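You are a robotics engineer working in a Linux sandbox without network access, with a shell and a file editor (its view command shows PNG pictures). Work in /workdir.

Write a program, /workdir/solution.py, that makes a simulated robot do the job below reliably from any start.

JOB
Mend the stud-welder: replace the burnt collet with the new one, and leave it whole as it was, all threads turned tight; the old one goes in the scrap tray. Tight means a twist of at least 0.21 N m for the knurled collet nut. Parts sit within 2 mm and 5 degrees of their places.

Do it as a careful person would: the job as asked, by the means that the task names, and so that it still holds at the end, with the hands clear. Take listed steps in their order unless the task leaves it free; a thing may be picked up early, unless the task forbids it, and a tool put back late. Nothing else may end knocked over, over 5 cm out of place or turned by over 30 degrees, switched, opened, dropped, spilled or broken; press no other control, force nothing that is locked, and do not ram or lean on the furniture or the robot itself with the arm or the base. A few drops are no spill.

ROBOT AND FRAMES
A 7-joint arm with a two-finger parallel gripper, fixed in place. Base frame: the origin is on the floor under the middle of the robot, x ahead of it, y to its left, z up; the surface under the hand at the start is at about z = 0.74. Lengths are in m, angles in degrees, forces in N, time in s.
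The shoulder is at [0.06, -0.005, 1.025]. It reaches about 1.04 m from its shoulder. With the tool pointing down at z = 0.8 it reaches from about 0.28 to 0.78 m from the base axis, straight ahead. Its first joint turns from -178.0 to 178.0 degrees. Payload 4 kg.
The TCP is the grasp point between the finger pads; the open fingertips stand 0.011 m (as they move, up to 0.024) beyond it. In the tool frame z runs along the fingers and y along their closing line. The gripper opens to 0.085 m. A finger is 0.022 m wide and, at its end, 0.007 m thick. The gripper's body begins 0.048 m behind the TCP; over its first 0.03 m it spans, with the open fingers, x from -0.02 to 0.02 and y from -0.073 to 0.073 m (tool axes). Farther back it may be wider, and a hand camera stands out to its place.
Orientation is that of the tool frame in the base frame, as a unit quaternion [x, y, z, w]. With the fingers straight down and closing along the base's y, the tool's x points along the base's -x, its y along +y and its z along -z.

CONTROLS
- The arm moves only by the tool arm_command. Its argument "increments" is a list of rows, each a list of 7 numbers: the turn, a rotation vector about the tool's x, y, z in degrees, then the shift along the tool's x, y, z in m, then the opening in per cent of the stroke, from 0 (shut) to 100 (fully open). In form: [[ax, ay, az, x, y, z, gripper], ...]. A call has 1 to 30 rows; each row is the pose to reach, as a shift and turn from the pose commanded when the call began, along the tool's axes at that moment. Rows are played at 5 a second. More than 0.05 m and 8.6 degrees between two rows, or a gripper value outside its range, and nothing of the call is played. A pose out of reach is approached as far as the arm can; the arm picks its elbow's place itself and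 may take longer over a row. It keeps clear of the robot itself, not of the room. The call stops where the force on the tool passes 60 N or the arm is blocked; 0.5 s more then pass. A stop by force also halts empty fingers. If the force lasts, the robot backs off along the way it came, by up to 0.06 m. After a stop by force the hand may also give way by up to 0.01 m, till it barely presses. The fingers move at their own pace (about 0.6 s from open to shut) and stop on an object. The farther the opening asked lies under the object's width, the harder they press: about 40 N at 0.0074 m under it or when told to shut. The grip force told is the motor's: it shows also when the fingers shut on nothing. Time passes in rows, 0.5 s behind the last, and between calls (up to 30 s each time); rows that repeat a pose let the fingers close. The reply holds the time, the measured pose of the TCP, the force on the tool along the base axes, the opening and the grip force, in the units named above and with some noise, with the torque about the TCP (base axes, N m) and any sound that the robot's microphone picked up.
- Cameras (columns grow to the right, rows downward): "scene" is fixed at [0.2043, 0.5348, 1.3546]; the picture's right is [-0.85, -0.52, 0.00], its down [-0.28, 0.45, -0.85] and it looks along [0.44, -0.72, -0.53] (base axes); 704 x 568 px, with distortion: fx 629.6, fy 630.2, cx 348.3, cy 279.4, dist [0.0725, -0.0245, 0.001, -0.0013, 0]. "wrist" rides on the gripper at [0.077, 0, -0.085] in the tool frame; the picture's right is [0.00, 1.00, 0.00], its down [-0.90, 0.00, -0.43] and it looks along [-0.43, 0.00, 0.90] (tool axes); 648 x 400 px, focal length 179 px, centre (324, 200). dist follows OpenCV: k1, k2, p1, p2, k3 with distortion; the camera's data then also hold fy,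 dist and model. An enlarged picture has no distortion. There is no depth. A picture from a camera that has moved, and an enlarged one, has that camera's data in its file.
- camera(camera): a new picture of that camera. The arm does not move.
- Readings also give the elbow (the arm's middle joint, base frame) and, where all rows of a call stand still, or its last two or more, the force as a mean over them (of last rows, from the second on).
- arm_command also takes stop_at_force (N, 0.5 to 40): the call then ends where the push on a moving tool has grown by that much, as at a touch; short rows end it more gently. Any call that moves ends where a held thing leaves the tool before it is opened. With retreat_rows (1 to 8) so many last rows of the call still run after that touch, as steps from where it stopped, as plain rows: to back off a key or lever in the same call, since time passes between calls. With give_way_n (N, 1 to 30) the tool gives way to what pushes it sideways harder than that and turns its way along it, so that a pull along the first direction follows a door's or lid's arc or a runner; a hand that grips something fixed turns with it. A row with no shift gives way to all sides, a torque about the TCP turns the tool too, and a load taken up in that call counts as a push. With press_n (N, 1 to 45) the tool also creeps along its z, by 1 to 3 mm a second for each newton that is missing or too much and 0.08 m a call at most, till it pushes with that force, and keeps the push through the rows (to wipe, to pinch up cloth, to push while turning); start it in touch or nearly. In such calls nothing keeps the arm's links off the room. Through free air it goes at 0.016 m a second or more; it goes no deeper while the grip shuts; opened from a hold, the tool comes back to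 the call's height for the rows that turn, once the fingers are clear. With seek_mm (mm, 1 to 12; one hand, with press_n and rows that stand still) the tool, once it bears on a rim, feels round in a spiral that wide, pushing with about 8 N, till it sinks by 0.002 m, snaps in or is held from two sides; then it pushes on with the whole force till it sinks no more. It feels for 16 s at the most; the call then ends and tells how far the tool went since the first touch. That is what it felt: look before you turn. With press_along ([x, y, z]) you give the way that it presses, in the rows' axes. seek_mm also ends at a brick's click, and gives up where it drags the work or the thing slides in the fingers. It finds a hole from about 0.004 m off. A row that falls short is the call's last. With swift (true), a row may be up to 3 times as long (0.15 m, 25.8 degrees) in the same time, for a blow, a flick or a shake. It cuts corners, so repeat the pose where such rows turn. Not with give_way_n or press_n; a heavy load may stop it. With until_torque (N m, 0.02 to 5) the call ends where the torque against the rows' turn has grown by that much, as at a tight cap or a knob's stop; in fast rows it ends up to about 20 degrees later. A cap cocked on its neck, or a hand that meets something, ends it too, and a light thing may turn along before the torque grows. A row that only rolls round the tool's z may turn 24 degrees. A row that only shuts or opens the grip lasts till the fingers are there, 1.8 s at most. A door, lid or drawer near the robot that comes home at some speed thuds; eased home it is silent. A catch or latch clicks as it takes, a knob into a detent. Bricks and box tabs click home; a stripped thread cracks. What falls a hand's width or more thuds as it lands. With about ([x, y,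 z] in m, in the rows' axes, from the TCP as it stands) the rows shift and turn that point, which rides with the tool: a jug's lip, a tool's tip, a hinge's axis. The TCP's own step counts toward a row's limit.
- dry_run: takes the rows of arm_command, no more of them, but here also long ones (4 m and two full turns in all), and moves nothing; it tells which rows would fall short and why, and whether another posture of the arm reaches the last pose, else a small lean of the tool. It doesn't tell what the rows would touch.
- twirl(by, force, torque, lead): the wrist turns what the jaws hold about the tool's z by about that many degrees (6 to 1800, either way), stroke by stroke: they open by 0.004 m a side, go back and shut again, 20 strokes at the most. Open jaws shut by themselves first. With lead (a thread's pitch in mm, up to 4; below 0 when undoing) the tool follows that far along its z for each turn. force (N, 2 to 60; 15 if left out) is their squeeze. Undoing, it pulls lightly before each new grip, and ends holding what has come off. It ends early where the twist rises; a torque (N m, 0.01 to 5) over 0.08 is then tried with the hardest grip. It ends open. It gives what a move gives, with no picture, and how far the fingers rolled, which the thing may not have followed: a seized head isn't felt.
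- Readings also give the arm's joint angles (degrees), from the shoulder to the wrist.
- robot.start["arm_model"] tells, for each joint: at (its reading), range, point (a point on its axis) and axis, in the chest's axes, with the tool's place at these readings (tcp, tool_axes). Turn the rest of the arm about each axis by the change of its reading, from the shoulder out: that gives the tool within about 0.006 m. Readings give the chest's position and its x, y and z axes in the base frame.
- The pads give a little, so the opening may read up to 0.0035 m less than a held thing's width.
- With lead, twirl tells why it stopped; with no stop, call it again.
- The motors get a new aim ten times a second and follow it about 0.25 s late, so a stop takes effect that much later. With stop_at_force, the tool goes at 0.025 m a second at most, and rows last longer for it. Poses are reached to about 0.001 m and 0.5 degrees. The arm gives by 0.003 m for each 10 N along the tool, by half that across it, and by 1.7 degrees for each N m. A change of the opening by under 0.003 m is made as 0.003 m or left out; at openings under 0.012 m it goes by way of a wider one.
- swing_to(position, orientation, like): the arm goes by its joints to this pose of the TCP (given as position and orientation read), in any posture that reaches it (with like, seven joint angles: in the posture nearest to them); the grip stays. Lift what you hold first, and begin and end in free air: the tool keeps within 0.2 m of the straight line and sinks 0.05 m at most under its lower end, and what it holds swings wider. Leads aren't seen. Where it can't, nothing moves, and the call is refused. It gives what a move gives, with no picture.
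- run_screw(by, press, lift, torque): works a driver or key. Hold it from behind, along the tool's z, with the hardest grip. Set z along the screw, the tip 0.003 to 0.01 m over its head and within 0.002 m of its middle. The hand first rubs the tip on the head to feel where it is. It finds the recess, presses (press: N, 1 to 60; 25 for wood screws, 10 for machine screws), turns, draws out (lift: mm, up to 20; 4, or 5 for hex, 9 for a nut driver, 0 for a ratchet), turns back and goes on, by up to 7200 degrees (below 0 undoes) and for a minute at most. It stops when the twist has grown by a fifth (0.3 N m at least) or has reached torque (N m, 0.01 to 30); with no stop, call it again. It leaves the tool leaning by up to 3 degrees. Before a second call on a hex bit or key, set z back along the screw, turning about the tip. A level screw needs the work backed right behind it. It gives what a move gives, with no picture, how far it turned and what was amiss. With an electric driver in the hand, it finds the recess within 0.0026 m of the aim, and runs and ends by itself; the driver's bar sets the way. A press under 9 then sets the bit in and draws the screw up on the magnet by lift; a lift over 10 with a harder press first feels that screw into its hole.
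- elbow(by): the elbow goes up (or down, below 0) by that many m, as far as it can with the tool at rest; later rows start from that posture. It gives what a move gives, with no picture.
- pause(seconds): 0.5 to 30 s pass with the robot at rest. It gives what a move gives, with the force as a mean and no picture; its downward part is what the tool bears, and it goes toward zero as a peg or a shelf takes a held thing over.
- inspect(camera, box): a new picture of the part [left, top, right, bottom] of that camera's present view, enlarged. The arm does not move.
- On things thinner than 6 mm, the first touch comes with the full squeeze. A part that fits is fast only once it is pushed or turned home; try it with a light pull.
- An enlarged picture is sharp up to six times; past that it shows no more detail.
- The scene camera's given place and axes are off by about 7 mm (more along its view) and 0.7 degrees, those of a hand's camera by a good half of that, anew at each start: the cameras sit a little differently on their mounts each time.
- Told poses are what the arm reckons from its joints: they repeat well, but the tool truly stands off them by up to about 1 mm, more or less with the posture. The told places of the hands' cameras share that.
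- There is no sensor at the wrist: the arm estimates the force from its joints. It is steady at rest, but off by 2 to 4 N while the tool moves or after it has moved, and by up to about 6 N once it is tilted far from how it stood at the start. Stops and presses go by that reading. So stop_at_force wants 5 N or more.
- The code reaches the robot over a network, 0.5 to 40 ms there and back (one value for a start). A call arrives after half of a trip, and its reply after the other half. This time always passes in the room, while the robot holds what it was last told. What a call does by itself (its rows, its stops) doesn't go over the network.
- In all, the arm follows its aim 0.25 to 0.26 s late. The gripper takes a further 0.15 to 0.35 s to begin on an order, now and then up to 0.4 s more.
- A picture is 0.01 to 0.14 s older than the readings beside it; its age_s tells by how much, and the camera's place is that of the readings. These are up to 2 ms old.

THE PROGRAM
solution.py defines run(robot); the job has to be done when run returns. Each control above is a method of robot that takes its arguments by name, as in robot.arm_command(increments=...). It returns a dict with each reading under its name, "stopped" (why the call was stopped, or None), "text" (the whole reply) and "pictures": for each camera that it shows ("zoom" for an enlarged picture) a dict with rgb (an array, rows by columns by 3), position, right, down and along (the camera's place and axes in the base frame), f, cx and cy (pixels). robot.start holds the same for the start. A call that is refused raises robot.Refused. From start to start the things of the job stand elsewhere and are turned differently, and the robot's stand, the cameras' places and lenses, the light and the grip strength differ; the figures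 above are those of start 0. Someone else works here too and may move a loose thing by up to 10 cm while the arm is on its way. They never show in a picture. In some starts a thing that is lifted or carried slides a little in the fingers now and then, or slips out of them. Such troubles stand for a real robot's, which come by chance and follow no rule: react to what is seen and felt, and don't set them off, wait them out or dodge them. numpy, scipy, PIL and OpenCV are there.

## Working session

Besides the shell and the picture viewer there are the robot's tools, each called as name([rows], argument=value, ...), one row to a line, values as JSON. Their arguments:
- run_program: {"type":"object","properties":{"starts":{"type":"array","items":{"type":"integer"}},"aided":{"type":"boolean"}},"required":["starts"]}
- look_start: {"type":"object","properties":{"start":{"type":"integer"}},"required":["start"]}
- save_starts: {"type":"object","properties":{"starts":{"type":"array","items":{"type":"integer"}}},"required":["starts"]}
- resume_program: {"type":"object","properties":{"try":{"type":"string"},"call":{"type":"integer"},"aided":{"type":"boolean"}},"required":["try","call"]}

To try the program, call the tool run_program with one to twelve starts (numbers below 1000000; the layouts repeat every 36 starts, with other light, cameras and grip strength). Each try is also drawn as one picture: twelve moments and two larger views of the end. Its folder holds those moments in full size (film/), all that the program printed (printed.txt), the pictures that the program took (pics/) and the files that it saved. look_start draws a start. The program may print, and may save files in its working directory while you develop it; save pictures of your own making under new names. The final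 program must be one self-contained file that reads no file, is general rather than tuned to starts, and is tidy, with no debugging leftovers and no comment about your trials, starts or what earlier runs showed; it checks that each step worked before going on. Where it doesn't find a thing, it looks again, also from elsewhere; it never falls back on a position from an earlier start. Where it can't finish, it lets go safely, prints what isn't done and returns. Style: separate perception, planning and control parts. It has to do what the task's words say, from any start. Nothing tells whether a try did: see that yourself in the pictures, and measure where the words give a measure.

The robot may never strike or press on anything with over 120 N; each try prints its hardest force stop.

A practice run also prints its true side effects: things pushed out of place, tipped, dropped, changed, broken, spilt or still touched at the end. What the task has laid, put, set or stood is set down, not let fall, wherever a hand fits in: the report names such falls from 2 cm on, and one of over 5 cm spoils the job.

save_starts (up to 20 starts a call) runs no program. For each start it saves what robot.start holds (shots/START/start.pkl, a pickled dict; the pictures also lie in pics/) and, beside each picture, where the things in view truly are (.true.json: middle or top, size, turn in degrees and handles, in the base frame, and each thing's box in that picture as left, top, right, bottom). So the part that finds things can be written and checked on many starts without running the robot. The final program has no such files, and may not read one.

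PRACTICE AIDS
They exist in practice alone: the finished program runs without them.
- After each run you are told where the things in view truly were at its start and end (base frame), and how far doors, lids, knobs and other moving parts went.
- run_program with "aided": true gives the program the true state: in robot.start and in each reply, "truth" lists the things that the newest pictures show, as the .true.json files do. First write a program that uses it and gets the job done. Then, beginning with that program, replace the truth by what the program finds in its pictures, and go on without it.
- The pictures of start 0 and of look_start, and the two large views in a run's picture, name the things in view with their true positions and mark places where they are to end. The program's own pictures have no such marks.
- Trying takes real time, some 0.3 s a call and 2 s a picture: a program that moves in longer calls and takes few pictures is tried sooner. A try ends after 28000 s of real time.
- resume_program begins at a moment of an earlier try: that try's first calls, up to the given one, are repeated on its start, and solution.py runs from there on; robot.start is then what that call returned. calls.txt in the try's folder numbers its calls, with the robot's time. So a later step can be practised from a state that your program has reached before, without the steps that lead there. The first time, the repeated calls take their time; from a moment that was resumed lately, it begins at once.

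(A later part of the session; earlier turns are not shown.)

```bash
cd /workdir && wc -l src/*.py debug.py exp_drop.py && cat build.sh && cat src/00_head.py src/10_geometry.py src/20_models.py
```

```text
   27 src/00_head.py
  222 src/10_geometry.py
  146 src/20_models.py
  235 src/30_camera.py
  186 src/35_finding.py
  400 src/50_planning.py
  127 src/60_control.py
  167 src/70_looking.py
  168 src/80_handling.py
  101 src/90_job.py
   83 debug.py
   35 exp_drop.py
 1897 total
#!/bin/bash
cd /workdir; cat src/*.py "$@" > solution.py; python3 -m py_compile solution.py && (python3 -m pyflakes solution.py 2>/dev/null | head)
"""Mend a stud-welder: swap its burnt collet for the new one and put the head together again.

The head is a stack on one upright spindle: collet, knurled nut, spatter guard, and the gun foot on two pins.
Parts of this file: geometry, models of the things, perception, planning, control, the job.
Lengths are in m, angles in degrees and forces in N, unless it says otherwise.
"""
from bisect import insort
from collections import namedtuple
from copy import copy
from dataclasses import dataclass, replace
from functools import cache
from itertools import islice, product

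import cv2
import numpy as np
from scipy import ndimage
from scipy.spatial.transform import Rotation


class Mishap(Exception):
    """A step went wrong in a way that another try may mend."""


class GiveUp(Exception):
    """The job can't be finished."""


# ======================================================================================================
# Geometry
# ======================================================================================================

MM = 0.001
X_AXIS, Y_AXIS, UP = np.eye(3)


def turn(axis, degrees):
    return Rotation.from_euler(axis, degrees, degrees=True).as_matrix()


def turn_about(vector, degrees=1.0):
    return Rotation.from_rotvec(np.multiply(vector, degrees), degrees=True).as_matrix()


def wrap(degrees, period=360.0):
    return (degrees + period / 2) % period - period / 2


def bearing(vector):
    return float(np.degrees(np.arctan2(vector[1], vector[0])))


def at_height(point, z):
    return np.array([point[0], point[1], z], float)


def flat_distance(a, b):
    return float(np.hypot(a[0] - b[0], a[1] - b[1]))


def angle_between(a, b):
    return float(np.degrees(np.arctan2(np.linalg.norm(np.cross(a, b)), np.dot(a, b))))


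def unit(vector):
    return vector / np.linalg.norm(vector)


def grid(xs, ys, zs):
    return np.stack(np.meshgrid(xs, ys, zs, indexing="ij"), -1).reshape(-1, 3)


def spaced(reach, step):
    """Steps to both sides of 0, as far as reach."""
    count = int(round(reach / step))
    return np.arange(-count, count + 1) * step


class Pose:
    """A rigid placement: origin p, and axes as the columns of R."""

    def __init__(self, p, R=None):
        self.p = np.array(p, float)
        self.R = np.eye(3) if R is None else np.array(R, float)

    def __matmul__(self, other):
        return Pose(self.apply(other.p), self.R @ other.R)

    def apply(self, points):
        return np.asarray(points, float) @ self.R.T + self.p

    def undo(self, points):
        return (np.asarray(points, float) - self.p) @ self.R

    def inverse(self):
        return Pose(-self.p @ self.R, self.R.T)

    def shifted(self, by):
        return Pose(self.p + by, self.R)

    def turned(self, R, about):
        """This pose, turned by R about a point."""
        return Pose(about + R @ (self.p - about), R @ self.R)

    def turn_to(self, other):
        """The rotation vector, about this pose's own axes, that leads to the other's orientation."""
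        return Rotation.from_matrix(self.R.T @ other.R).as_rotvec(degrees=True)

    @property
    def axis(self):
        return self.R[:, 2]

    @property
    def yaw(self):
        return bearing(self.R[:, 0])

    @property
    def lean(self):
        return angle_between(self.axis, UP)


class Round:
    """A cylinder or cone along z, sizes in mm. edges names what shows of it in a picture:
    t top rim, b bottom rim, s sides, h top of the bore, u underside of the bore."""

    def __init__(self, radius, z0, z1, top_radius=None, bore=0.0, at=(0, 0), edges=""):
        self.r0, self.r1 = radius * MM, (radius if top_radius is None else top_radius) * MM
        self.z0, self.z1, self.bore = z0 * MM, z1 * MM, bore * MM
        self.centre, self.edges = np.array([at[0], at[1], 0.0]) * MM, edges
        widest = max(self.r0, self.r1)
        self.low, self.high = self.centre + (-widest, -widest, self.z0), self.centre + (widest, widest, self.z1)

    def distance(self, q):
        r, z = np.hypot(q[..., 0] - self.centre[0], q[..., 1] - self.centre[1]), q[..., 2]
        side = r - (self.r0 + (self.r1 - self.r0) * np.clip((z - self.z0) / (self.z1 - self.z0), 0, 1))
        if self.bore:
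            side = np.maximum(side, self.bore - r)
        return _extruded(side, np.maximum(self.z0 - z, z - self.z1))

    def _ring(self, radius, z, count):
        a = (np.arange(count) + 0.5) * 2 * np.pi / count
        points = np.stack([radius * np.cos(a), radius * np.sin(a), np.full(count, z)], 1) + self.centre
        return points, np.stack([-np.sin(a), np.cos(a), np.zeros(count)], 1)

    def hull(self):
        return np.vstack([self._ring(self.r0, self.z0, 20)[0], self._ring(self.r1, self.z1, 20)[0]])

    def outline(self, eye, spacing):
        """Lists (points, tangents) of each edge, as seen from eye."""
        rings = {"t": (self.r1, self.z1), "b": (self.r0, self.z0), "h": (self.bore, self.z1), "u": (self.bore, self.z0)}
        found = [self._ring(r, z, max(12, int(2 * np.pi * r / spacing)))
                 for key, (r, z) in rings.items() if key in self.edges]
        e = eye - self.centre
        grazing = (self.r0 + (self.r1 - self.r0) * (e[2] - self.z0) / (self.z1 - self.z0)) / max(np.hypot(*e[:2]), 1e-9)
        if "s" in self.edges and abs(grazing) < 1:
            for sign in (-1, 1):
                a = np.arctan2(e[1], e[0]) + sign * np.arccos(grazing)
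                out = np.array([np.cos(a), np.sin(a), 0.0])
                found.append(_segment(self.centre + self.r0 * out + self.z0 * UP,
                                      self.centre + self.r1 * out + self.z1 * UP, spacing))
        return found


class Prism:
    """A convex polygon (corners anticlockwise) drawn out along z, sizes in mm. edges: t top, b bottom outline."""

    def __init__(self, corners, z0, z1, edges=""):
        self.corners, self.z0, self.z1, self.edges = np.array(corners, float) * MM, z0 * MM, z1 * MM, edges
        sides = np.roll(self.corners, -1, 0) - self.corners
        self.normals = sides[:, ::-1] * (1, -1) / np.linalg.norm(sides, axis=1, keepdims=True)
        self.limits = np.sum(self.normals * self.corners, 1)
        self.low, self.high = np.append(self.corners.min(0), self.z0), np.append(self.corners.max(0), self.z1)

    def distance(self, q):
        side = (q[..., :2] @ self.normals.T - self.limits).max(-1)
        return _extruded(side, np.maximum(self.z0 - q[..., 2], q[..., 2] - self.z1))

    def _polygon(self, z):
        return np.column_stack([self.corners, np.full(len(self.corners), z)])

    def hull(self):
        return np.vstack([self._polygon(self.z0), self._polygon(self.z1)])

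    def outline(self, eye, spacing):
        polygons = [self._polygon(z) for key, z in (("t", self.z1), ("b", self.z0)) if key in self.edges]
        return [_segment(a, b, spacing) for polygon in polygons for a, b in zip(polygon, np.roll(polygon, -1, 0))]


def slab(length_x, length_y, z0, z1, corner=0.0, at=(0, 0), edges=""):
    """A box with rounded upright corners, sizes in mm."""
    core, corners = np.array([length_x, length_y]) / 2 - corner, []
    for quadrant, signs in enumerate([(1, 1), (-1, 1), (-1, -1), (1, -1)]):
        for a in (quadrant + np.linspace(0, 1, 6 if corner else 1)) * np.pi / 2:
            corners.append(at + core * signs + corner * np.array([np.cos(a), np.sin(a)]))
    return Prism(corners, z0, z1, edges)


def _extruded(a, b):
    return np.hypot(np.maximum(a, 0), np.maximum(b, 0)) + np.minimum(np.maximum(a, b), 0)


def _segment(a, b, spacing):
    length = np.linalg.norm(b - a)
    count = max(1, int(length / spacing))
    return a + np.outer((np.arange(count) + 0.5) / count, b - a), np.tile((b - a) / length, (count, 1))


@dataclass
class Body:
    """A shape (a list of Round and Prism solids) at a pose."""
    shape: list
    pose: Pose

    def distance(self, points):
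        q = self.pose.undo(points)
        return np.min([solid.distance(q) for solid in self.shape], axis=0)

    def hides(self, points, eye, depth):
        """Which of the points' lines of sight to the eye pass through the body by more than depth."""
        start = self.pose.undo(points)
        sight = self.pose.undo(eye) - start
        sight[np.abs(sight) < 1e-9] = 1e-9
        hidden = np.zeros(len(start), bool)
        for solid in self.shape:
            low, high = (solid.low - start) / sight, (solid.high - start) / sight
            enter, leave = np.maximum(np.minimum(low, high).max(1), 0), np.minimum(np.maximum(low, high).min(1), 0.9)
            hit = (enter < leave) & ~hidden
            if hit.any():
                steps = enter[hit, None] + (leave - enter)[hit, None] * np.linspace(0.02, 0.98, 20)
                hidden[hit] = solid.distance(start[hit, None] + steps[..., None] * sight[hit, None]).min(1) < -depth
        return hidden

    def hulls(self):
        return [self.pose.apply(solid.hull()) for solid in self.shape]

    def corners(self):
        return np.vstack(self.hulls())

    def underside(self):
        return self.corners()[:, 2].min()

    def skin(self, step=3 * MM):
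        """Points spread over the body's surface."""
        solids = [grid(*(np.linspace(a, b, int((b - a) / step) + 2) for a, b in zip(solid.low, solid.high)))
                  for solid in self.shape]
        points = self.pose.apply(np.vstack(solids))
        depth = self.distance(points)
        return np.vstack([points[(depth < 0.2 * step) & (depth > -0.8 * step)], self.corners()])


# ======================================================================================================
# Models of the things (shapes in mm, each with its origin in the middle of its underside)
# ======================================================================================================

BENCH = 0.74
SIDES = (-1, 1)


@dataclass(eq=False)
class Thing:
    name: str
    shape: list
    colour: str         # the colour that it is known by
    patches: list       # the solids that show this colour
    rests: list         # the orientations in which it may be found

    def at(self, pose):
        return Body(self.shape, pose)

    @property
    def mark(self):
        """The middle of its main patch of colour."""
        return (self.patches[0].low + self.patches[0].high) / 2


@dataclass(eq=False)
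class Grip:
    width: float                # across the pads
    at: np.ndarray              # the point of the part between the pads
    line: np.ndarray = None     # along which the pads close; None for any line that is square to the part's axis
    spares: tuple = ()          # solids of the part that the fingers have to keep off


@dataclass(eq=False)
class Part(Thing):
    grips: list         # the proper grip, then those that only serve to get the part into the open
    seat: float         # the height of its underside on the welder
    entry: float        # the height of what it is slipped over or into
    leans: tuple        # the leans of its axis at which it can be set down

    @property
    def grip(self):
        return self.grips[0]

    @property
    def is_round(self):
        return self.grip.line is None


def grip(width, z, y=0, **more):
    return Grip(width * MM, np.array([0, y, z]) * MM, **more)


def round_rests(lying):
    return [np.eye(3), turn("y", 180)] + [turn("yz", (lying, yaw)) for yaw in range(0, 360, 15)]


def collet(name, colour):
    shape = [Round(5.8, 0, 17.4, edges="bs"), Round(9, 17.4, 21.9, edges="tbs"), Round(5.9, 21.9, 47.8, edges="s"),
             Round(5.9, 47.8, 53.9, top_radius=4.62, edges="ts")]
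    return Part(name, shape, colour, [Round(5, 26, 48)], round_rests(97),
                [grip(12, 41), grip(18, 20), grip(54, 27, line=UP)],
                seat=78 * MM, entry=95 * MM, leans=(0, 97))


NEW_COLLET, BURNT_COLLET = collet("new collet", "warm"), collet("burnt collet", "dark")
NUT = Part("collet nut",
           [Round(15.75, 0, 16, bore=10.6, edges="bsu"), Round(14.9, 16, 20, bore=6.7, edges="th")],
           "warm", [Round(15, 2, 18, bore=11)], round_rests(90),
           [grip(32, 12), grip(20, 10, line=UP)],
           seat=85 * MM, entry=132 * MM, leans=(0, 90, 180))
GUARD = Part("spatter guard",
             [Round(19.7, 0, 12.8, bore=17.3, edges="bsu"), Round(19.9, 12.8, 15.8, bore=8.35, edges="th")],
             "pale", [Round(19, 8, 15, bore=12)], round_rests(90),
             [grip(40, 9), grip(16, 8, line=UP)],
             seat=93 * MM, entry=132 * MM, leans=(0, 90, 180))
FOOT_PLATE = slab(38.2, 128, 0, 9, corner=8.2, edges="tb")
FOOT = Part("gun foot",
            [FOOT_PLATE, Round(14.9, 9, 26.1, bore=10.9, edges="tsh"),
             *(Round(4.15, 5, 9.01, at=(0, 52 * side), edges="t") for side in SIDES)],
            "warm", [Round(14.5, 12, 26, bore=11)],
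            [turn("yz", (lean, yaw)) for lean in (0, 90, -90) for yaw in range(0, 180, 6)],
            [grip(38, 7, line=X_AXIS), grip(30, 21.5, spares=(FOOT_PLATE,)), grip(26, 13, line=UP),
             *(grip(38, 7, 42 * side, line=X_AXIS) for side in SIDES), *(grip(9, 4.5, 38 * side, line=UP) for side in SIDES)],
            seat=122.3 * MM, entry=134 * MM, leans=(0,))
STACK = (BURNT_COLLET, NUT, GUARD, FOOT)

THREAD_PITCH, THREAD_LENGTH = 1.5 * MM, 4.5 * MM

LABEL = slab(12.15, 85.6, 0, 7.7, at=(-51.2, 0), edges="t")
WELDER_PLATE = [slab(118.7, 148.7, 0, 6.7, edges="t")]
WELDER_WORKS = [
    LABEL,
    *(Round(6.9, 5, 8.2, at=(46.1 * a, 60.25 * b), edges="t") for a in SIDES for b in SIDES),    # washers
    Round(36, 6, 24), Round(30, 24, 61),                                                         # body
    Prism([(25.2, 0), (11, 60.3), (7, 63.3), (-7, 63.3), (-11, 60.3), (-25.2, 0),
           (-11, -60.3), (-7, -63.3), (7, -63.3), (11, -60.3)], 60, 69.7, edges="t"),            # yoke
    Round(12, 69, 82), Round(9.7, 82, 95.1, bore=6.05, edges="tsh"),                             # spindle
    *(Round(5.95, 69, 122.2, at=(0, 52 * side), edges="ts") for side in SIDES),                  # legs
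    *(Round(3.9, 122.2, 130, at=(0, 52 * side), edges="s") for side in SIDES),                   # pins
    *(Round(3.9, 130, 134.2, top_radius=2.75, at=(0, 52 * side), edges="t") for side in SIDES),
    Prism([(9.5, -28.5), (36.5, -61), (53.5, -47), (26.5, -14.5)], 10, 52),                      # cable
    Prism([(36.5, -61), (92.5, -128.5), (109.5, -114.5), (53.5, -47)], 0, 22)]                   # plug
WELDER_BARE = WELDER_PLATE + WELDER_WORKS


def raised(solid, by):
    """A copy of a solid, so many m higher."""
    twin = copy(solid)
    twin.z0, twin.z1, twin.low, twin.high = solid.z0 + by, solid.z1 + by, solid.low + by * UP, solid.high + by * UP
    return twin


WELDER = Thing("stud-welder", WELDER_BARE + [raised(solid, part.seat) for part in STACK for solid in part.shape],
               "warm", [raised(FOOT.patches[0], FOOT.seat), LABEL], [turn("z", yaw) for yaw in range(0, 360, 5)])

TRAY_SIZE, TRAY_FLOOR, TRAY_RIM = np.array([150, 110]), 4, 25
TRAY = [slab(*TRAY_SIZE, 0, TRAY_FLOOR),
        *(slab(4, TRAY_SIZE[1], 0, TRAY_RIM, at=(side * (TRAY_SIZE[0] / 2 - 2), 0)) for side in SIDES),
        *(slab(TRAY_SIZE[0], 4, 0, TRAY_RIM, at=(0, side * (TRAY_SIZE[1] / 2 - 2))) for side in SIDES)]

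# ---- the hand, in the tool's frame -------------------------------------------------------------------

FULLY_OPEN, PAD_WIDTH = 0.085, 0.022
HAND_CAMERA = Pose([0.077, 0, -0.085], turn("zy", (90, -25.4)))
HAND_BACK = [Round(40, -200, -95), Round(48, -360, -200),                                   # housing and wrist
             slab(60, 44, -135, -82, at=(70, 0)), slab(46, 94, -195, -143, at=(53, 0)),     # cameras
             slab(22, 38, -152, -103, at=(-46, 0))]                                         # junction box


def fingertip(opening):
    """How far the fingertips stand beyond the TCP."""
    return float(np.interp(opening, [0.02, 0.04, 0.06, FULLY_OPEN], [0.024, 0.0225, 0.019, 0.011]))


def fingers(opening):
    inner, tip = opening / MM / 2, fingertip(opening) / MM
    shape = [slab(42, 70, -95, -52), slab(28, 140, -108, -56)]
    for side in SIDES:
        shape += [slab(22, 7, tip - 37.5, tip, at=(0, side * (inner + 3.5))),
                  slab(16, 8, tip - 45, tip - 5, at=(0, side * (inner + 10))),
                  slab(28, 34, tip - 70, tip - 38, at=(0, side * (inner + 17))),
                  slab(40, 16, tip - 70, tip - 45, at=(0, side * (inner + 5)))]
    return shape
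```

```bash
cd /workdir && cat src/30_camera.py src/35_finding.py
```

```text
# ======================================================================================================
# Perception
# ======================================================================================================

# Tests on how much redder, bluer and lighter than the bench a pixel is (logarithms of the ratios).
COLOURS = {
    "bench": lambda red, blue, light: (abs(red) < 0.07) & (abs(blue) < 0.065) & (abs(light) < 0.7),
    "warm": lambda red, blue, light: (red > 0.1) & (red - blue > 0.38) & (blue < -0.25 * red),
    "pale": lambda red, blue, light: (red > 0.08) & (red < 0.3) & (abs(blue) < 0.13) & (light > -0.3),
    "dark": lambda red, blue, light: (light < -0.7) & (red < 0.4) & (blue > -0.15),
    "red": lambda red, blue, light: (red > 0.55) & (blue > -0.2)}


class Calibration:
    """What is learnt about a camera: how the bench looks in it, and how far it truly sits from its told place
    (shift, and turn in rad, along its own axes)."""
    SPREAD = np.array([3 * MM] * 3 + [0.007] * 3)

    def __init__(self):
        self.offset, self.bench = np.zeros(6), np.zeros(3)

    def pose(self):
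        return Pose(self.offset[:3], Rotation.from_rotvec(self.offset[3:]).as_matrix())

    def learn_bench(self, views):
        """Takes the commonest green of these views for the bench's colour."""
        logs = np.vstack([np.log(view.blurred(1.0) + 4).reshape(-1, 3)[::7] for view in views])
        tints = logs[:, [0, 2]] - logs[:, [1]]
        green = (tints.sum(1) < -0.1) & (tints.max(1) < 0.03) & (logs[:, 1] > 4)
        counts, reds, blues = np.histogram2d(*tints[green].T, bins=50, range=[(-0.45, 0.05)] * 2)
        i, j = np.unravel_index(ndimage.gaussian_filter(counts, 2).argmax(), counts.shape)
        alike = green & (np.linalg.norm(tints - (reds[i], blues[j]), axis=1) < 0.06)
        if alike.any():
            self.bench = np.median(logs[alike] - logs[alike, 1:2], axis=0) + np.median(logs[alike, 1])


class View:
    """A picture as a pinhole camera takes it, with the bodies (the hand) that stand in its way."""

    def __init__(self, picture, calibration, screens=()):
        axes = np.column_stack([picture["right"], picture["down"], picture["along"]])
        self.told = Pose(picture["position"], Rotation.from_matrix(axes).as_matrix())
        self.calibration, self.screens = calibration, list(screens)
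        self.f, self.centre = float(picture["f"]), np.array([picture["cx"], picture["cy"]], float)
        rgb = np.ascontiguousarray(picture["rgb"])
        if picture.get("dist") is not None:
            (cx, cy), f = self.centre, self.f
            lens = np.array([[f, 0, cx], [0, picture.get("fy", f), cy], [0, 0, 1]])
            pinhole = np.array([[f, 0, cx], [0, f, cy], [0, 0, 1]])
            rgb = cv2.undistort(rgb, lens, np.array(picture["dist"], float), None, pinhole)
        self.rgb = rgb.astype(np.float32)
        self.size = np.array(rgb.shape[1::-1])
        self._cache = {}

    @property
    def camera(self):
        return self.told @ self.calibration.pose()

    def project(self, points):
        q = self.camera.undo(points)
        return self.centre - 0.5 + self.f * q[..., :2] / np.maximum(q[..., 2:], 1e-3)

    def sweep(self, image, points, shifts):
        """The image's values at the points, for each of the shifts; 0 outside the picture."""
        q, dq = self.camera.undo(points).astype(np.float32), (shifts @ self.camera.R).astype(np.float32)
        gain = self.f / np.maximum(q[:, 2] + dq[:, 2:], 1e-3)
        columns, rows = ((q[:, i] + dq[:, i:i + 1]) * gain + np.float32(self.centre[i] - 0.5) for i in (0, 1))
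        return cv2.remap(image, columns, rows, cv2.INTER_LINEAR)

    def on_level(self, pixels, z):
        """Where the rays through these pixels meet the level z."""
        camera = self.camera
        xy = (np.asarray(pixels, float) + 0.5 - self.centre) / self.f
        rays = np.concatenate([xy, np.ones_like(xy[..., :1])], -1) @ camera.R.T
        return camera.p + rays * (z - camera.p[2]) / np.minimum(rays[..., 2:], -0.02)

    def scale(self, point):
        """Pixels per metre at a point."""
        return self.f / max(self.camera.undo(point)[2], 1e-3)

    def contains(self, pixels, margin=0):
        return np.all((pixels >= margin) & (pixels <= self.size - 1 - margin), axis=-1)

    def blurred(self, sigma):
        if ("blur", sigma) not in self._cache:
            self._cache["blur", sigma] = cv2.GaussianBlur(self.rgb, (0, 0), sigma)
        return self._cache["blur", sigma]

    def patches(self, colour):
        """1 where the picture shows this colour, and not the hand; 0 elsewhere."""
        if colour not in self._cache:
            log = np.log(self.blurred(1.0) + 4) - self.calibration.bench
            mask = COLOURS[colour](log[..., 0] - log[..., 1], log[..., 2] - log[..., 1], log[..., 1])
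            self._cache[colour] = (mask & ~self.silhouette(self.screens, grow=2)).astype(np.float32)
        return self._cache[colour]

    def change(self, sigma):
        """The structure tensor (xx, xy, yy): in which direction, and how fast, the picture changes."""
        if ("change", sigma) not in self._cache:
            image = np.log(self.blurred(sigma) + 40)
            gx, gy = (cv2.Sobel(image, -1, dx, 1 - dx, ksize=3) * (sigma / 8) for dx in (1, 0))
            self._cache["change", sigma] = np.dstack([(gx * gx).sum(2), (gx * gy).sum(2), (gy * gy).sum(2)])
        return self._cache["change", sigma]

    def silhouette(self, bodies, grow=0):
        mask = np.zeros(self.size[::-1], np.uint8)
        for body in bodies:
            for hull in body.hulls():
                if self.camera.undo(hull)[:, 2].min() > 0.004:
                    pixels = np.round(np.clip(self.project(hull), -4000, 4000) * 4).astype(np.int32)
                    cv2.fillConvexPoly(mask, cv2.convexHull(pixels), 1, shift=2)
        if grow:
            mask = cv2.dilate(mask, cv2.getStructuringElement(cv2.MORPH_ELLIPSE, (2 * grow + 1, 2 * grow + 1)))
        return mask > 0


def sample(image, pixels):
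    pixels = np.asarray(pixels, np.float32)
    grid = pixels.reshape(len(pixels), -1, 2)
    values = cv2.remap(image, grid, None, cv2.INTER_LINEAR, borderMode=cv2.BORDER_REPLICATE)
    return values.reshape(pixels.shape[:-1] + image.shape[2:])


# ---- fitting shapes to the edges in pictures ---------------------------------------------------------

MODEL_GRAIN = 0.2 * MM      # how true the models are


def visible_edges(view, body, others=(), spacing_px=4.0):
    """Points on the edges of a body that the view can see, their pixels, and the edges' normals there."""
    eye = view.camera.p
    spacing = spacing_px / view.scale(body.pose.p)
    edges = [edge for solid in body.shape for edge in solid.outline(body.pose.undo(eye), spacing)]
    points = body.pose.apply(np.vstack([p for p, _ in edges]))
    tangents = np.vstack([t for _, t in edges]) @ body.pose.R.T
    keep = view.contains(view.project(points), 3)
    for screen in (body, *others, *view.screens):
        keep[keep] = ~screen.hides(points[keep], eye, 0.1 * MM)
    points, tangents = points[keep], tangents[keep]
    pixels = view.project(points)
    along = view.project(points + 1e-5 * tangents) - pixels
    along /= np.maximum(np.linalg.norm(along, axis=1, keepdims=True), 1e-12)
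    return points, pixels, np.stack([-along[:, 1], along[:, 0]], 1)


def edge_offsets(view, pixels, normals, reach):
    """For each edge point: how many pixels off along its normal the picture's edge lies, and how clear it is (0..1)."""
    steps = spaced(reach + 1.0, 0.5)
    tangents = np.stack([normals[:, 1], -normals[:, 0]], 1)
    line = pixels[:, None] + steps[None, :, None] * normals[:, None]
    profile = np.mean([sample(view.blurred(0.8), line + side * tangents[:, None]) for side in (-1.5, 0, 1.5)], axis=0)
    slope = np.linalg.norm(profile[:, 2:] - profile[:, :-2], axis=2) / (1 + profile[:, 1:-1].mean(axis=2) / 100)
    left, middle, right = slope[:, :-2], slope[:, 1:-1], slope[:, 2:]
    steps = steps[2:-2]
    merit = ((middle >= left) & (middle > right)) * np.sqrt(middle) * np.exp(-0.5 * (steps / (0.7 * reach)) ** 2)
    rows, best = np.arange(len(pixels)), merit.argmax(axis=1)
    left, middle, right = left[rows, best], middle[rows, best], right[rows, best]
    fine = np.clip(0.25 * (right - left) / np.maximum(2 * middle - left - right, 1e-6), -0.25, 0.25)
    return steps[best] + fine, np.where(merit[rows, best] > 0, np.clip((middle - 1.0) / 3.0, 0, 1), 0)


@dataclass
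class Fit:
    pose: Pose
    support: float      # the share of the visible edge that the pictures bear out


def fit_edges(views, body, spread, axes=np.eye(3), others=(), calibration=None, reaches=(6, 4, 3, 2, 2)):
    """Moves a body till its edges lie on those of the pictures. spread tells how far it is likely to be off along
    and about the axes (m and rad; 0 holds it fast). With calibration, the camera's offset is fitted as well."""
    spread = np.concatenate([spread, Calibration.SPREAD if calibration else np.zeros(6)])
    free = spread > 0
    state = np.concatenate([np.zeros(6), calibration.offset if calibration else np.zeros(6)])
    pose, support = body.pose, 0.0
    for reach in reaches:
        rows, offsets, clarity = [], [], []
        for view in views:
            points, pixels, normals = visible_edges(view, Body(body.shape, pose), others)
            if len(points) == 0:
                continue
            camera = view.camera
            grain = max(1.0, MODEL_GRAIN * view.scale(pose.p))      # the pixels that count as one
            q = camera.undo(points)
            gain = view.f / grain / q[:, 2:] * np.column_stack([normals, -np.sum(normals * q[:, :2], 1) / q[:, 2]])
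            world = gain @ camera.R.T
            rows.append(np.hstack([world @ axes, np.cross(points - pose.p, world) @ axes, -gain, -np.cross(q, gain)]))
            offset, clear = edge_offsets(view, pixels, normals, reach * grain)
            offsets.append(offset / grain)
            clarity.append(clear)
        if sum(len(r) for r in rows) < 20:
            return Fit(body.pose, 0.0)
        J, offsets, clarity = np.vstack(rows)[:, free], np.concatenate(offsets), np.concatenate(clarity)
        step = np.zeros(free.sum())
        for _ in range(4):
            weights = 0.25 * clarity / (1 + ((offsets - J @ step) / (0.3 * reach)) ** 2)
            prior = spread[free] ** -2.0
            step = np.linalg.solve(J.T @ (J * weights[:, None]) + np.diag(prior),
                                   J.T @ (weights * offsets) - prior * state[free])
        state[free] += step
        pose = Pose(body.pose.p + axes @ state[:3], Rotation.from_rotvec(axes @ state[3:6]).as_matrix() @ body.pose.R)
        if calibration:
            calibration.offset = state[6:].copy()
        support = float(np.mean(clarity * np.exp(-0.5 * ((offsets - J @ step) / 1.2) ** 2)))
    return Fit(pose, support)


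def match_scores(views, thing, pose, shifts, others, sigma):
    """How well a thing, at a pose plus each of the shifts, matches the views' edges and colours (0..1)."""
    patch = Body(thing.patches, pose).skin(4 * MM)
    patch = patch[::max(1, len(patch) // 40)]
    scores = np.zeros(len(shifts))
    for view in views:
        scale = view.scale(pose.p)
        points, _, normals = visible_edges(view, thing.at(pose), others, spacing_px=max(3 * MM * scale, 3))
        if len(points) < 6:
            continue
        every = max(1, len(points) // 70)
        nx, ny = normals[::every].T.astype(np.float32)
        xx, xy, yy = cv2.split(view.sweep(view.change(round(max(sigma * scale, 0.8), 0)), points[::every], shifts))
        across = np.maximum(nx * nx * xx + 2 * nx * ny * xy + ny * ny * yy, 0)
        edges = np.tanh(np.sqrt(across) / 0.08) * np.square(np.square(across / (xx + yy + 1e-9)))
        filled = view.sweep(view.patches(thing.colour), patch, shifts)
        scores += 0.75 * edges.mean(axis=1) + 0.25 * filled.mean(axis=1)
    return scores / len(views)


def best_matches(views, thing, poses, shifts, others=(), sigma=1.2 * MM):
    """Slides each pose to where it matches best. Lists (score, pose), the best first."""
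    found = []
    for pose in poses:
        scores = match_scores(views, thing, pose, shifts, others, sigma)
        found.append((float(scores.max()), pose.shifted(shifts[scores.argmax()])))
    return sorted(found, key=lambda match: -match[0])


# ---- the bench and what stands on it -----------------------------------------------------------------

class BenchMap:
    """How tall things on the bench can be at the most: a line of sight that ends on bare bench is free of them."""
    CELL, LEVELS = 5 * MM, np.arange(0, 0.281, 0.01)

    def __init__(self, middle, views):
        steps = spaced(0.6, self.CELL)
        self.cells = at_height(middle, BENCH) + grid(steps, steps, [0.0]).reshape(len(steps), len(steps), 3)
        self.height = np.full(self.cells.shape[:2], self.LEVELS[-1])
        for view in views:
            self.carve(view)
        islands, _ = ndimage.label(ndimage.binary_opening(self.height == 0, iterations=2))
        if not islands.any():
            raise GiveUp("no bare bench is in sight")
        largest = islands == 1 + np.bincount(islands.ravel())[1:].argmax()
        outline = cv2.convexHull(np.argwhere(largest)[:, ::-1].astype(np.int32))
        self.top = cv2.fillConvexPoly(np.zeros(largest.shape, np.uint8), outline, 1) > 0

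    def carve(self, view, loose=()):
        """Takes a view in. Loose bodies are kept track of elsewhere, and count as not there."""
        bare = cv2.morphologyEx(view.patches("bench"), cv2.MORPH_OPEN, np.ones((3, 3)))
        bare[view.silhouette(loose, grow=5)] = 1
        for z in self.LEVELS[:-1]:
            i, j = np.nonzero(self.height > z)
            pixels = view.project(self.cells[i, j] + z * UP)
            seen = view.contains(pixels, 1)
            column, row = np.round(pixels[seen]).astype(int).T
            seen[seen] = bare[row, column] > 0
            self.height[i[seen], j[seen]] = z

    def block(self, body):
        """Takes in that a body has come to bear on something."""
        self.height[self._under(body)] = body.underside() - BENCH + self.LEVELS[1]

    def points(self, modelled):
        """Points on the skin of all that stands on the bench, save the bodies that there are models of."""
        height = self.height * self.top
        for body in modelled:
            height[self._under(body)] = 0
        solid = height[..., None] >= self.LEVELS[1:]
        i, j, k = np.nonzero(solid & ~ndimage.binary_erosion(solid))
        return self.cells[i, j] + np.outer(self.LEVELS[1:][k], UP)

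    def room(self, bodies):
        """For each cell, how far the nearest thing or edge of the bench is."""
        bare = (self.height == 0) & self.top
        for body in bodies:
            bare &= ~self._under(body, margin=0)
        return ndimage.distance_transform_edt(bare) * self.CELL

    def may_hold_a_part(self, point):
        i, j = np.round((point - self.cells[0, 0])[:2] / self.CELL).astype(int)
        return 0 <= min(i, j) and max(i, j) < len(self.top) and self.top[i, j] and self.height[i, j] < 0.2

    def _under(self, body, margin=3):
        mask = np.zeros(self.top.shape, np.uint8)
        for hull in body.hulls():
            corners = np.round((hull - self.cells[0, 0])[:, [1, 0]] / self.CELL).astype(np.int32)
            cv2.fillConvexPoly(mask, cv2.convexHull(corners), 1)
        return cv2.dilate(mask, np.ones((2 * margin + 1,) * 2)) > 0


def blobs(view, colour, level, known=()):
    """Lists (points on the level, area) of each patch of a colour that the known bodies don't account for."""
    mask = (view.patches(colour) * ~view.silhouette(known, grow=2)).astype(np.uint8)
    count, labels = cv2.connectedComponents(cv2.dilate(mask, np.ones((3, 3))))
    found = []
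    for label, box in zip(range(1, count), ndimage.find_objects(labels)):
        pixels = np.argwhere((labels[box] == label) & (mask[box] > 0))[:, ::-1] + (box[1].start, box[0].start)
        points = view.on_level(pixels, level)
        found.append((points, len(pixels) / view.scale(points.mean(0)) ** 2))
    return found


def likely_spots(view, thing, known=()):
    """Where the view shows about as much of a thing's colour as the thing has."""
    return [points.mean(0) for points, area in blobs(view, thing.colour, BENCH + thing.mark[2], known)
            if 40 * MM ** 2 < area < 2600 * MM ** 2]


def spot_welder(views):
    """The welder's rough pose, from the copper shroud on its top; None if no view shows it."""
    shifts = grid(spaced(12 * MM, 2 * MM), spaced(12 * MM, 2 * MM), [0.0])
    matches = [(0.0, None)]
    for view in views:
        for spot in likely_spots(view, WELDER):
            if flat_distance(spot, view.camera.p) < 0.5:
                poses = [Pose(at_height(spot, BENCH), R) for R in WELDER.rests]
                matches.append(best_matches([view], WELDER, poses, shifts, sigma=2 * MM)[0])
    score, pose = max(matches, key=lambda match: match[0])
    return pose if score > 0.36 else None


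def spot_tray(view, known):
    """The pose of the red scrap tray, or None if the view doesn't show the whole of it."""
    for points, area in blobs(view, "red", BENCH + 0.6 * TRAY_RIM * MM, known):
        if area > 0.4 * np.prod(TRAY_SIZE * MM):
            middle, size, angle = cv2.minAreaRect((points[:, :2] / MM).astype(np.float32))
            if np.all(abs(np.sort(size)[::-1] - TRAY_SIZE - 6) < 22):
                return Pose(at_height(np.array(middle) * MM, BENCH), turn("z", angle + (size[1] > size[0]) * 90))
    return None


# ---- the parts ---------------------------------------------------------------------------------------

SURE, LIKELY = 0.75, 0.55        # how much of a fit the pictures bear out


def likely_middles(views, part, near, others):
    """Points near a spot at which all views show the part's colour, the likeliest first."""
    points = at_height(near, BENCH) + grid(spaced(0.06, 0.004), spaced(0.06, 0.004), np.arange(0.006, 0.16, 0.004))
    votes = 1 - 2 * (points[:, 2] - BENCH) - 4 * np.linalg.norm((points - near)[:, :2], axis=1)
    for view in views:
        colour = view.patches(part.colour) * np.where(view.silhouette(others), 0.4, 1).astype(np.float32)
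        blurred = cv2.GaussianBlur(colour, (0, 0), 0.3 * part.grip.width * view.scale(near))
        pixels = view.project(points)
        votes *= sample(blurred, pixels.reshape(31, -1, 2)).ravel() * view.contains(pixels)
    while votes.max() > 0.01:
        middle = points[votes.argmax()]
        yield middle
        votes[np.linalg.norm(points - middle, axis=1) < 0.025] = 0


def settle(views, part, pose, others):
    """Fits a part that is nearly at this pose, and takes a lean too small to tell for none."""
    turning = 0.0 if part.is_round else 0.1
    fit = fit_edges(views, part.at(pose), [4 * MM] * 3 + [0.15, 0.15, turning], pose.R, others, reaches=(8, 5, 3, 2))
    if abs(fit.pose.axis[2]) > np.cos(np.radians(3)):
        level = Pose(fit.pose.p, turn("yz", (180 * (fit.pose.lean > 90), fit.pose.yaw)))
        fit = fit_edges(views, part.at(level), [2 * MM] * 3 + [0, 0, turning], others=others, reaches=(3, 2, 2))
    return Fit(fit.pose, fit.support * credibility(views, part, fit.pose, others))


def credibility(views, part, pose, others):
    """Less than 1 for a pose at which the part is hidden, lacks its colour, or is sunk into something."""
    patch, body = Body(part.patches, pose).skin(), part.at(pose)
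    shown = [sample(view.patches(part.colour), view.project(patch)).ravel()
             * ~np.any([other.hides(patch, view.camera.p, MM) for other in others], axis=0) for view in views]
    sunk = BENCH - body.underside()
    return min(1.0, 0.5 + 2 * np.mean(shown)) * float(np.interp(sunk, [2 * MM, 8 * MM], [1, 0.5]))


def locate(views, part, near, others, expected=None):
    """The fit of a part that lies or stands near a spot."""
    def best_of(poses, count):
        matches = best_matches(views, part, poses, grid(*[spaced(12 * MM, 2 * MM)] * 3), others)
        return max((settle(views, part, pose, others) for _, pose in matches[:count]), key=lambda fit: fit.support)

    best = best_of([expected], 1) if expected else Fit(None, 0.0)
    for middle in islice(likely_middles(views, part, near, others), 3):
        if best.support > SURE:
            break
        fit = best_of([Pose(middle - R @ part.mark, R) for R in part.rests], 5)
        if fit.support < SURE:
            leans = [turn_about(turn("z", yaw)[0], lean) for lean in (14, 28) for yaw in range(0, 360, 45)]
            leaning = best_of([fit.pose.turned(R, fit.pose.apply(part.mark)) for R in leans], 4)
            fit = max(fit, leaning, key=lambda fit: fit.support)
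        best = max(best, fit, key=lambda fit: fit.support)
    return best


def locate_again(view, part, pose, others):
    """The pose of a part, if it still is within a few mm of where it was; else None."""
    shifts = grid(spaced(3 * MM, 0.5 * MM), spaced(3 * MM, 0.5 * MM), [0.0])
    pose = best_matches([view], part, [pose], shifts, others, sigma=0.4 * MM)[0][1]
    fit = fit_edges([view], part.at(pose), [MM, MM, 0, 0, 0, 0.01], others=others)
    return fit.pose if fit.support > LIKELY else None


def locate_in_hand(view, part, pose, tool):
    """The pose of a held part, which may have slid in the fingers; None if the view doesn't bear one out."""
    best = Fit(None, 0.0)
    for sideways, tilts in ((0.0, [0]), (8 * MM, range(-30, 31, 6))):
        shifts = grid(spaced(sideways, MM), [0.0], np.arange(-12, 30, 0.5 + sideways / MM / 16) * MM) @ tool.R.T
        poses = [pose.turned(turn_about(tool.R[:, 1], tilt), tool.apply([0, 0, 0.012])) for tilt in tilts]
        guess = best_matches([view], part, poses, shifts, sigma=0.5 * MM)[0][1]
        spread = [2 * MM, 0.5 * MM, 2 * MM, 0, 0.05, 0] if sideways else [0.2 * MM, 0.5 * MM, 2 * MM, 0, 0.003, 0]
        fit = fit_edges([view], part.at(guess), spread, tool.R)
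        if fit.support > max(best.support + 0.15 * bool(sideways), LIKELY):
            best = fit
        if best.support > SURE:
            break
    return best.pose
```

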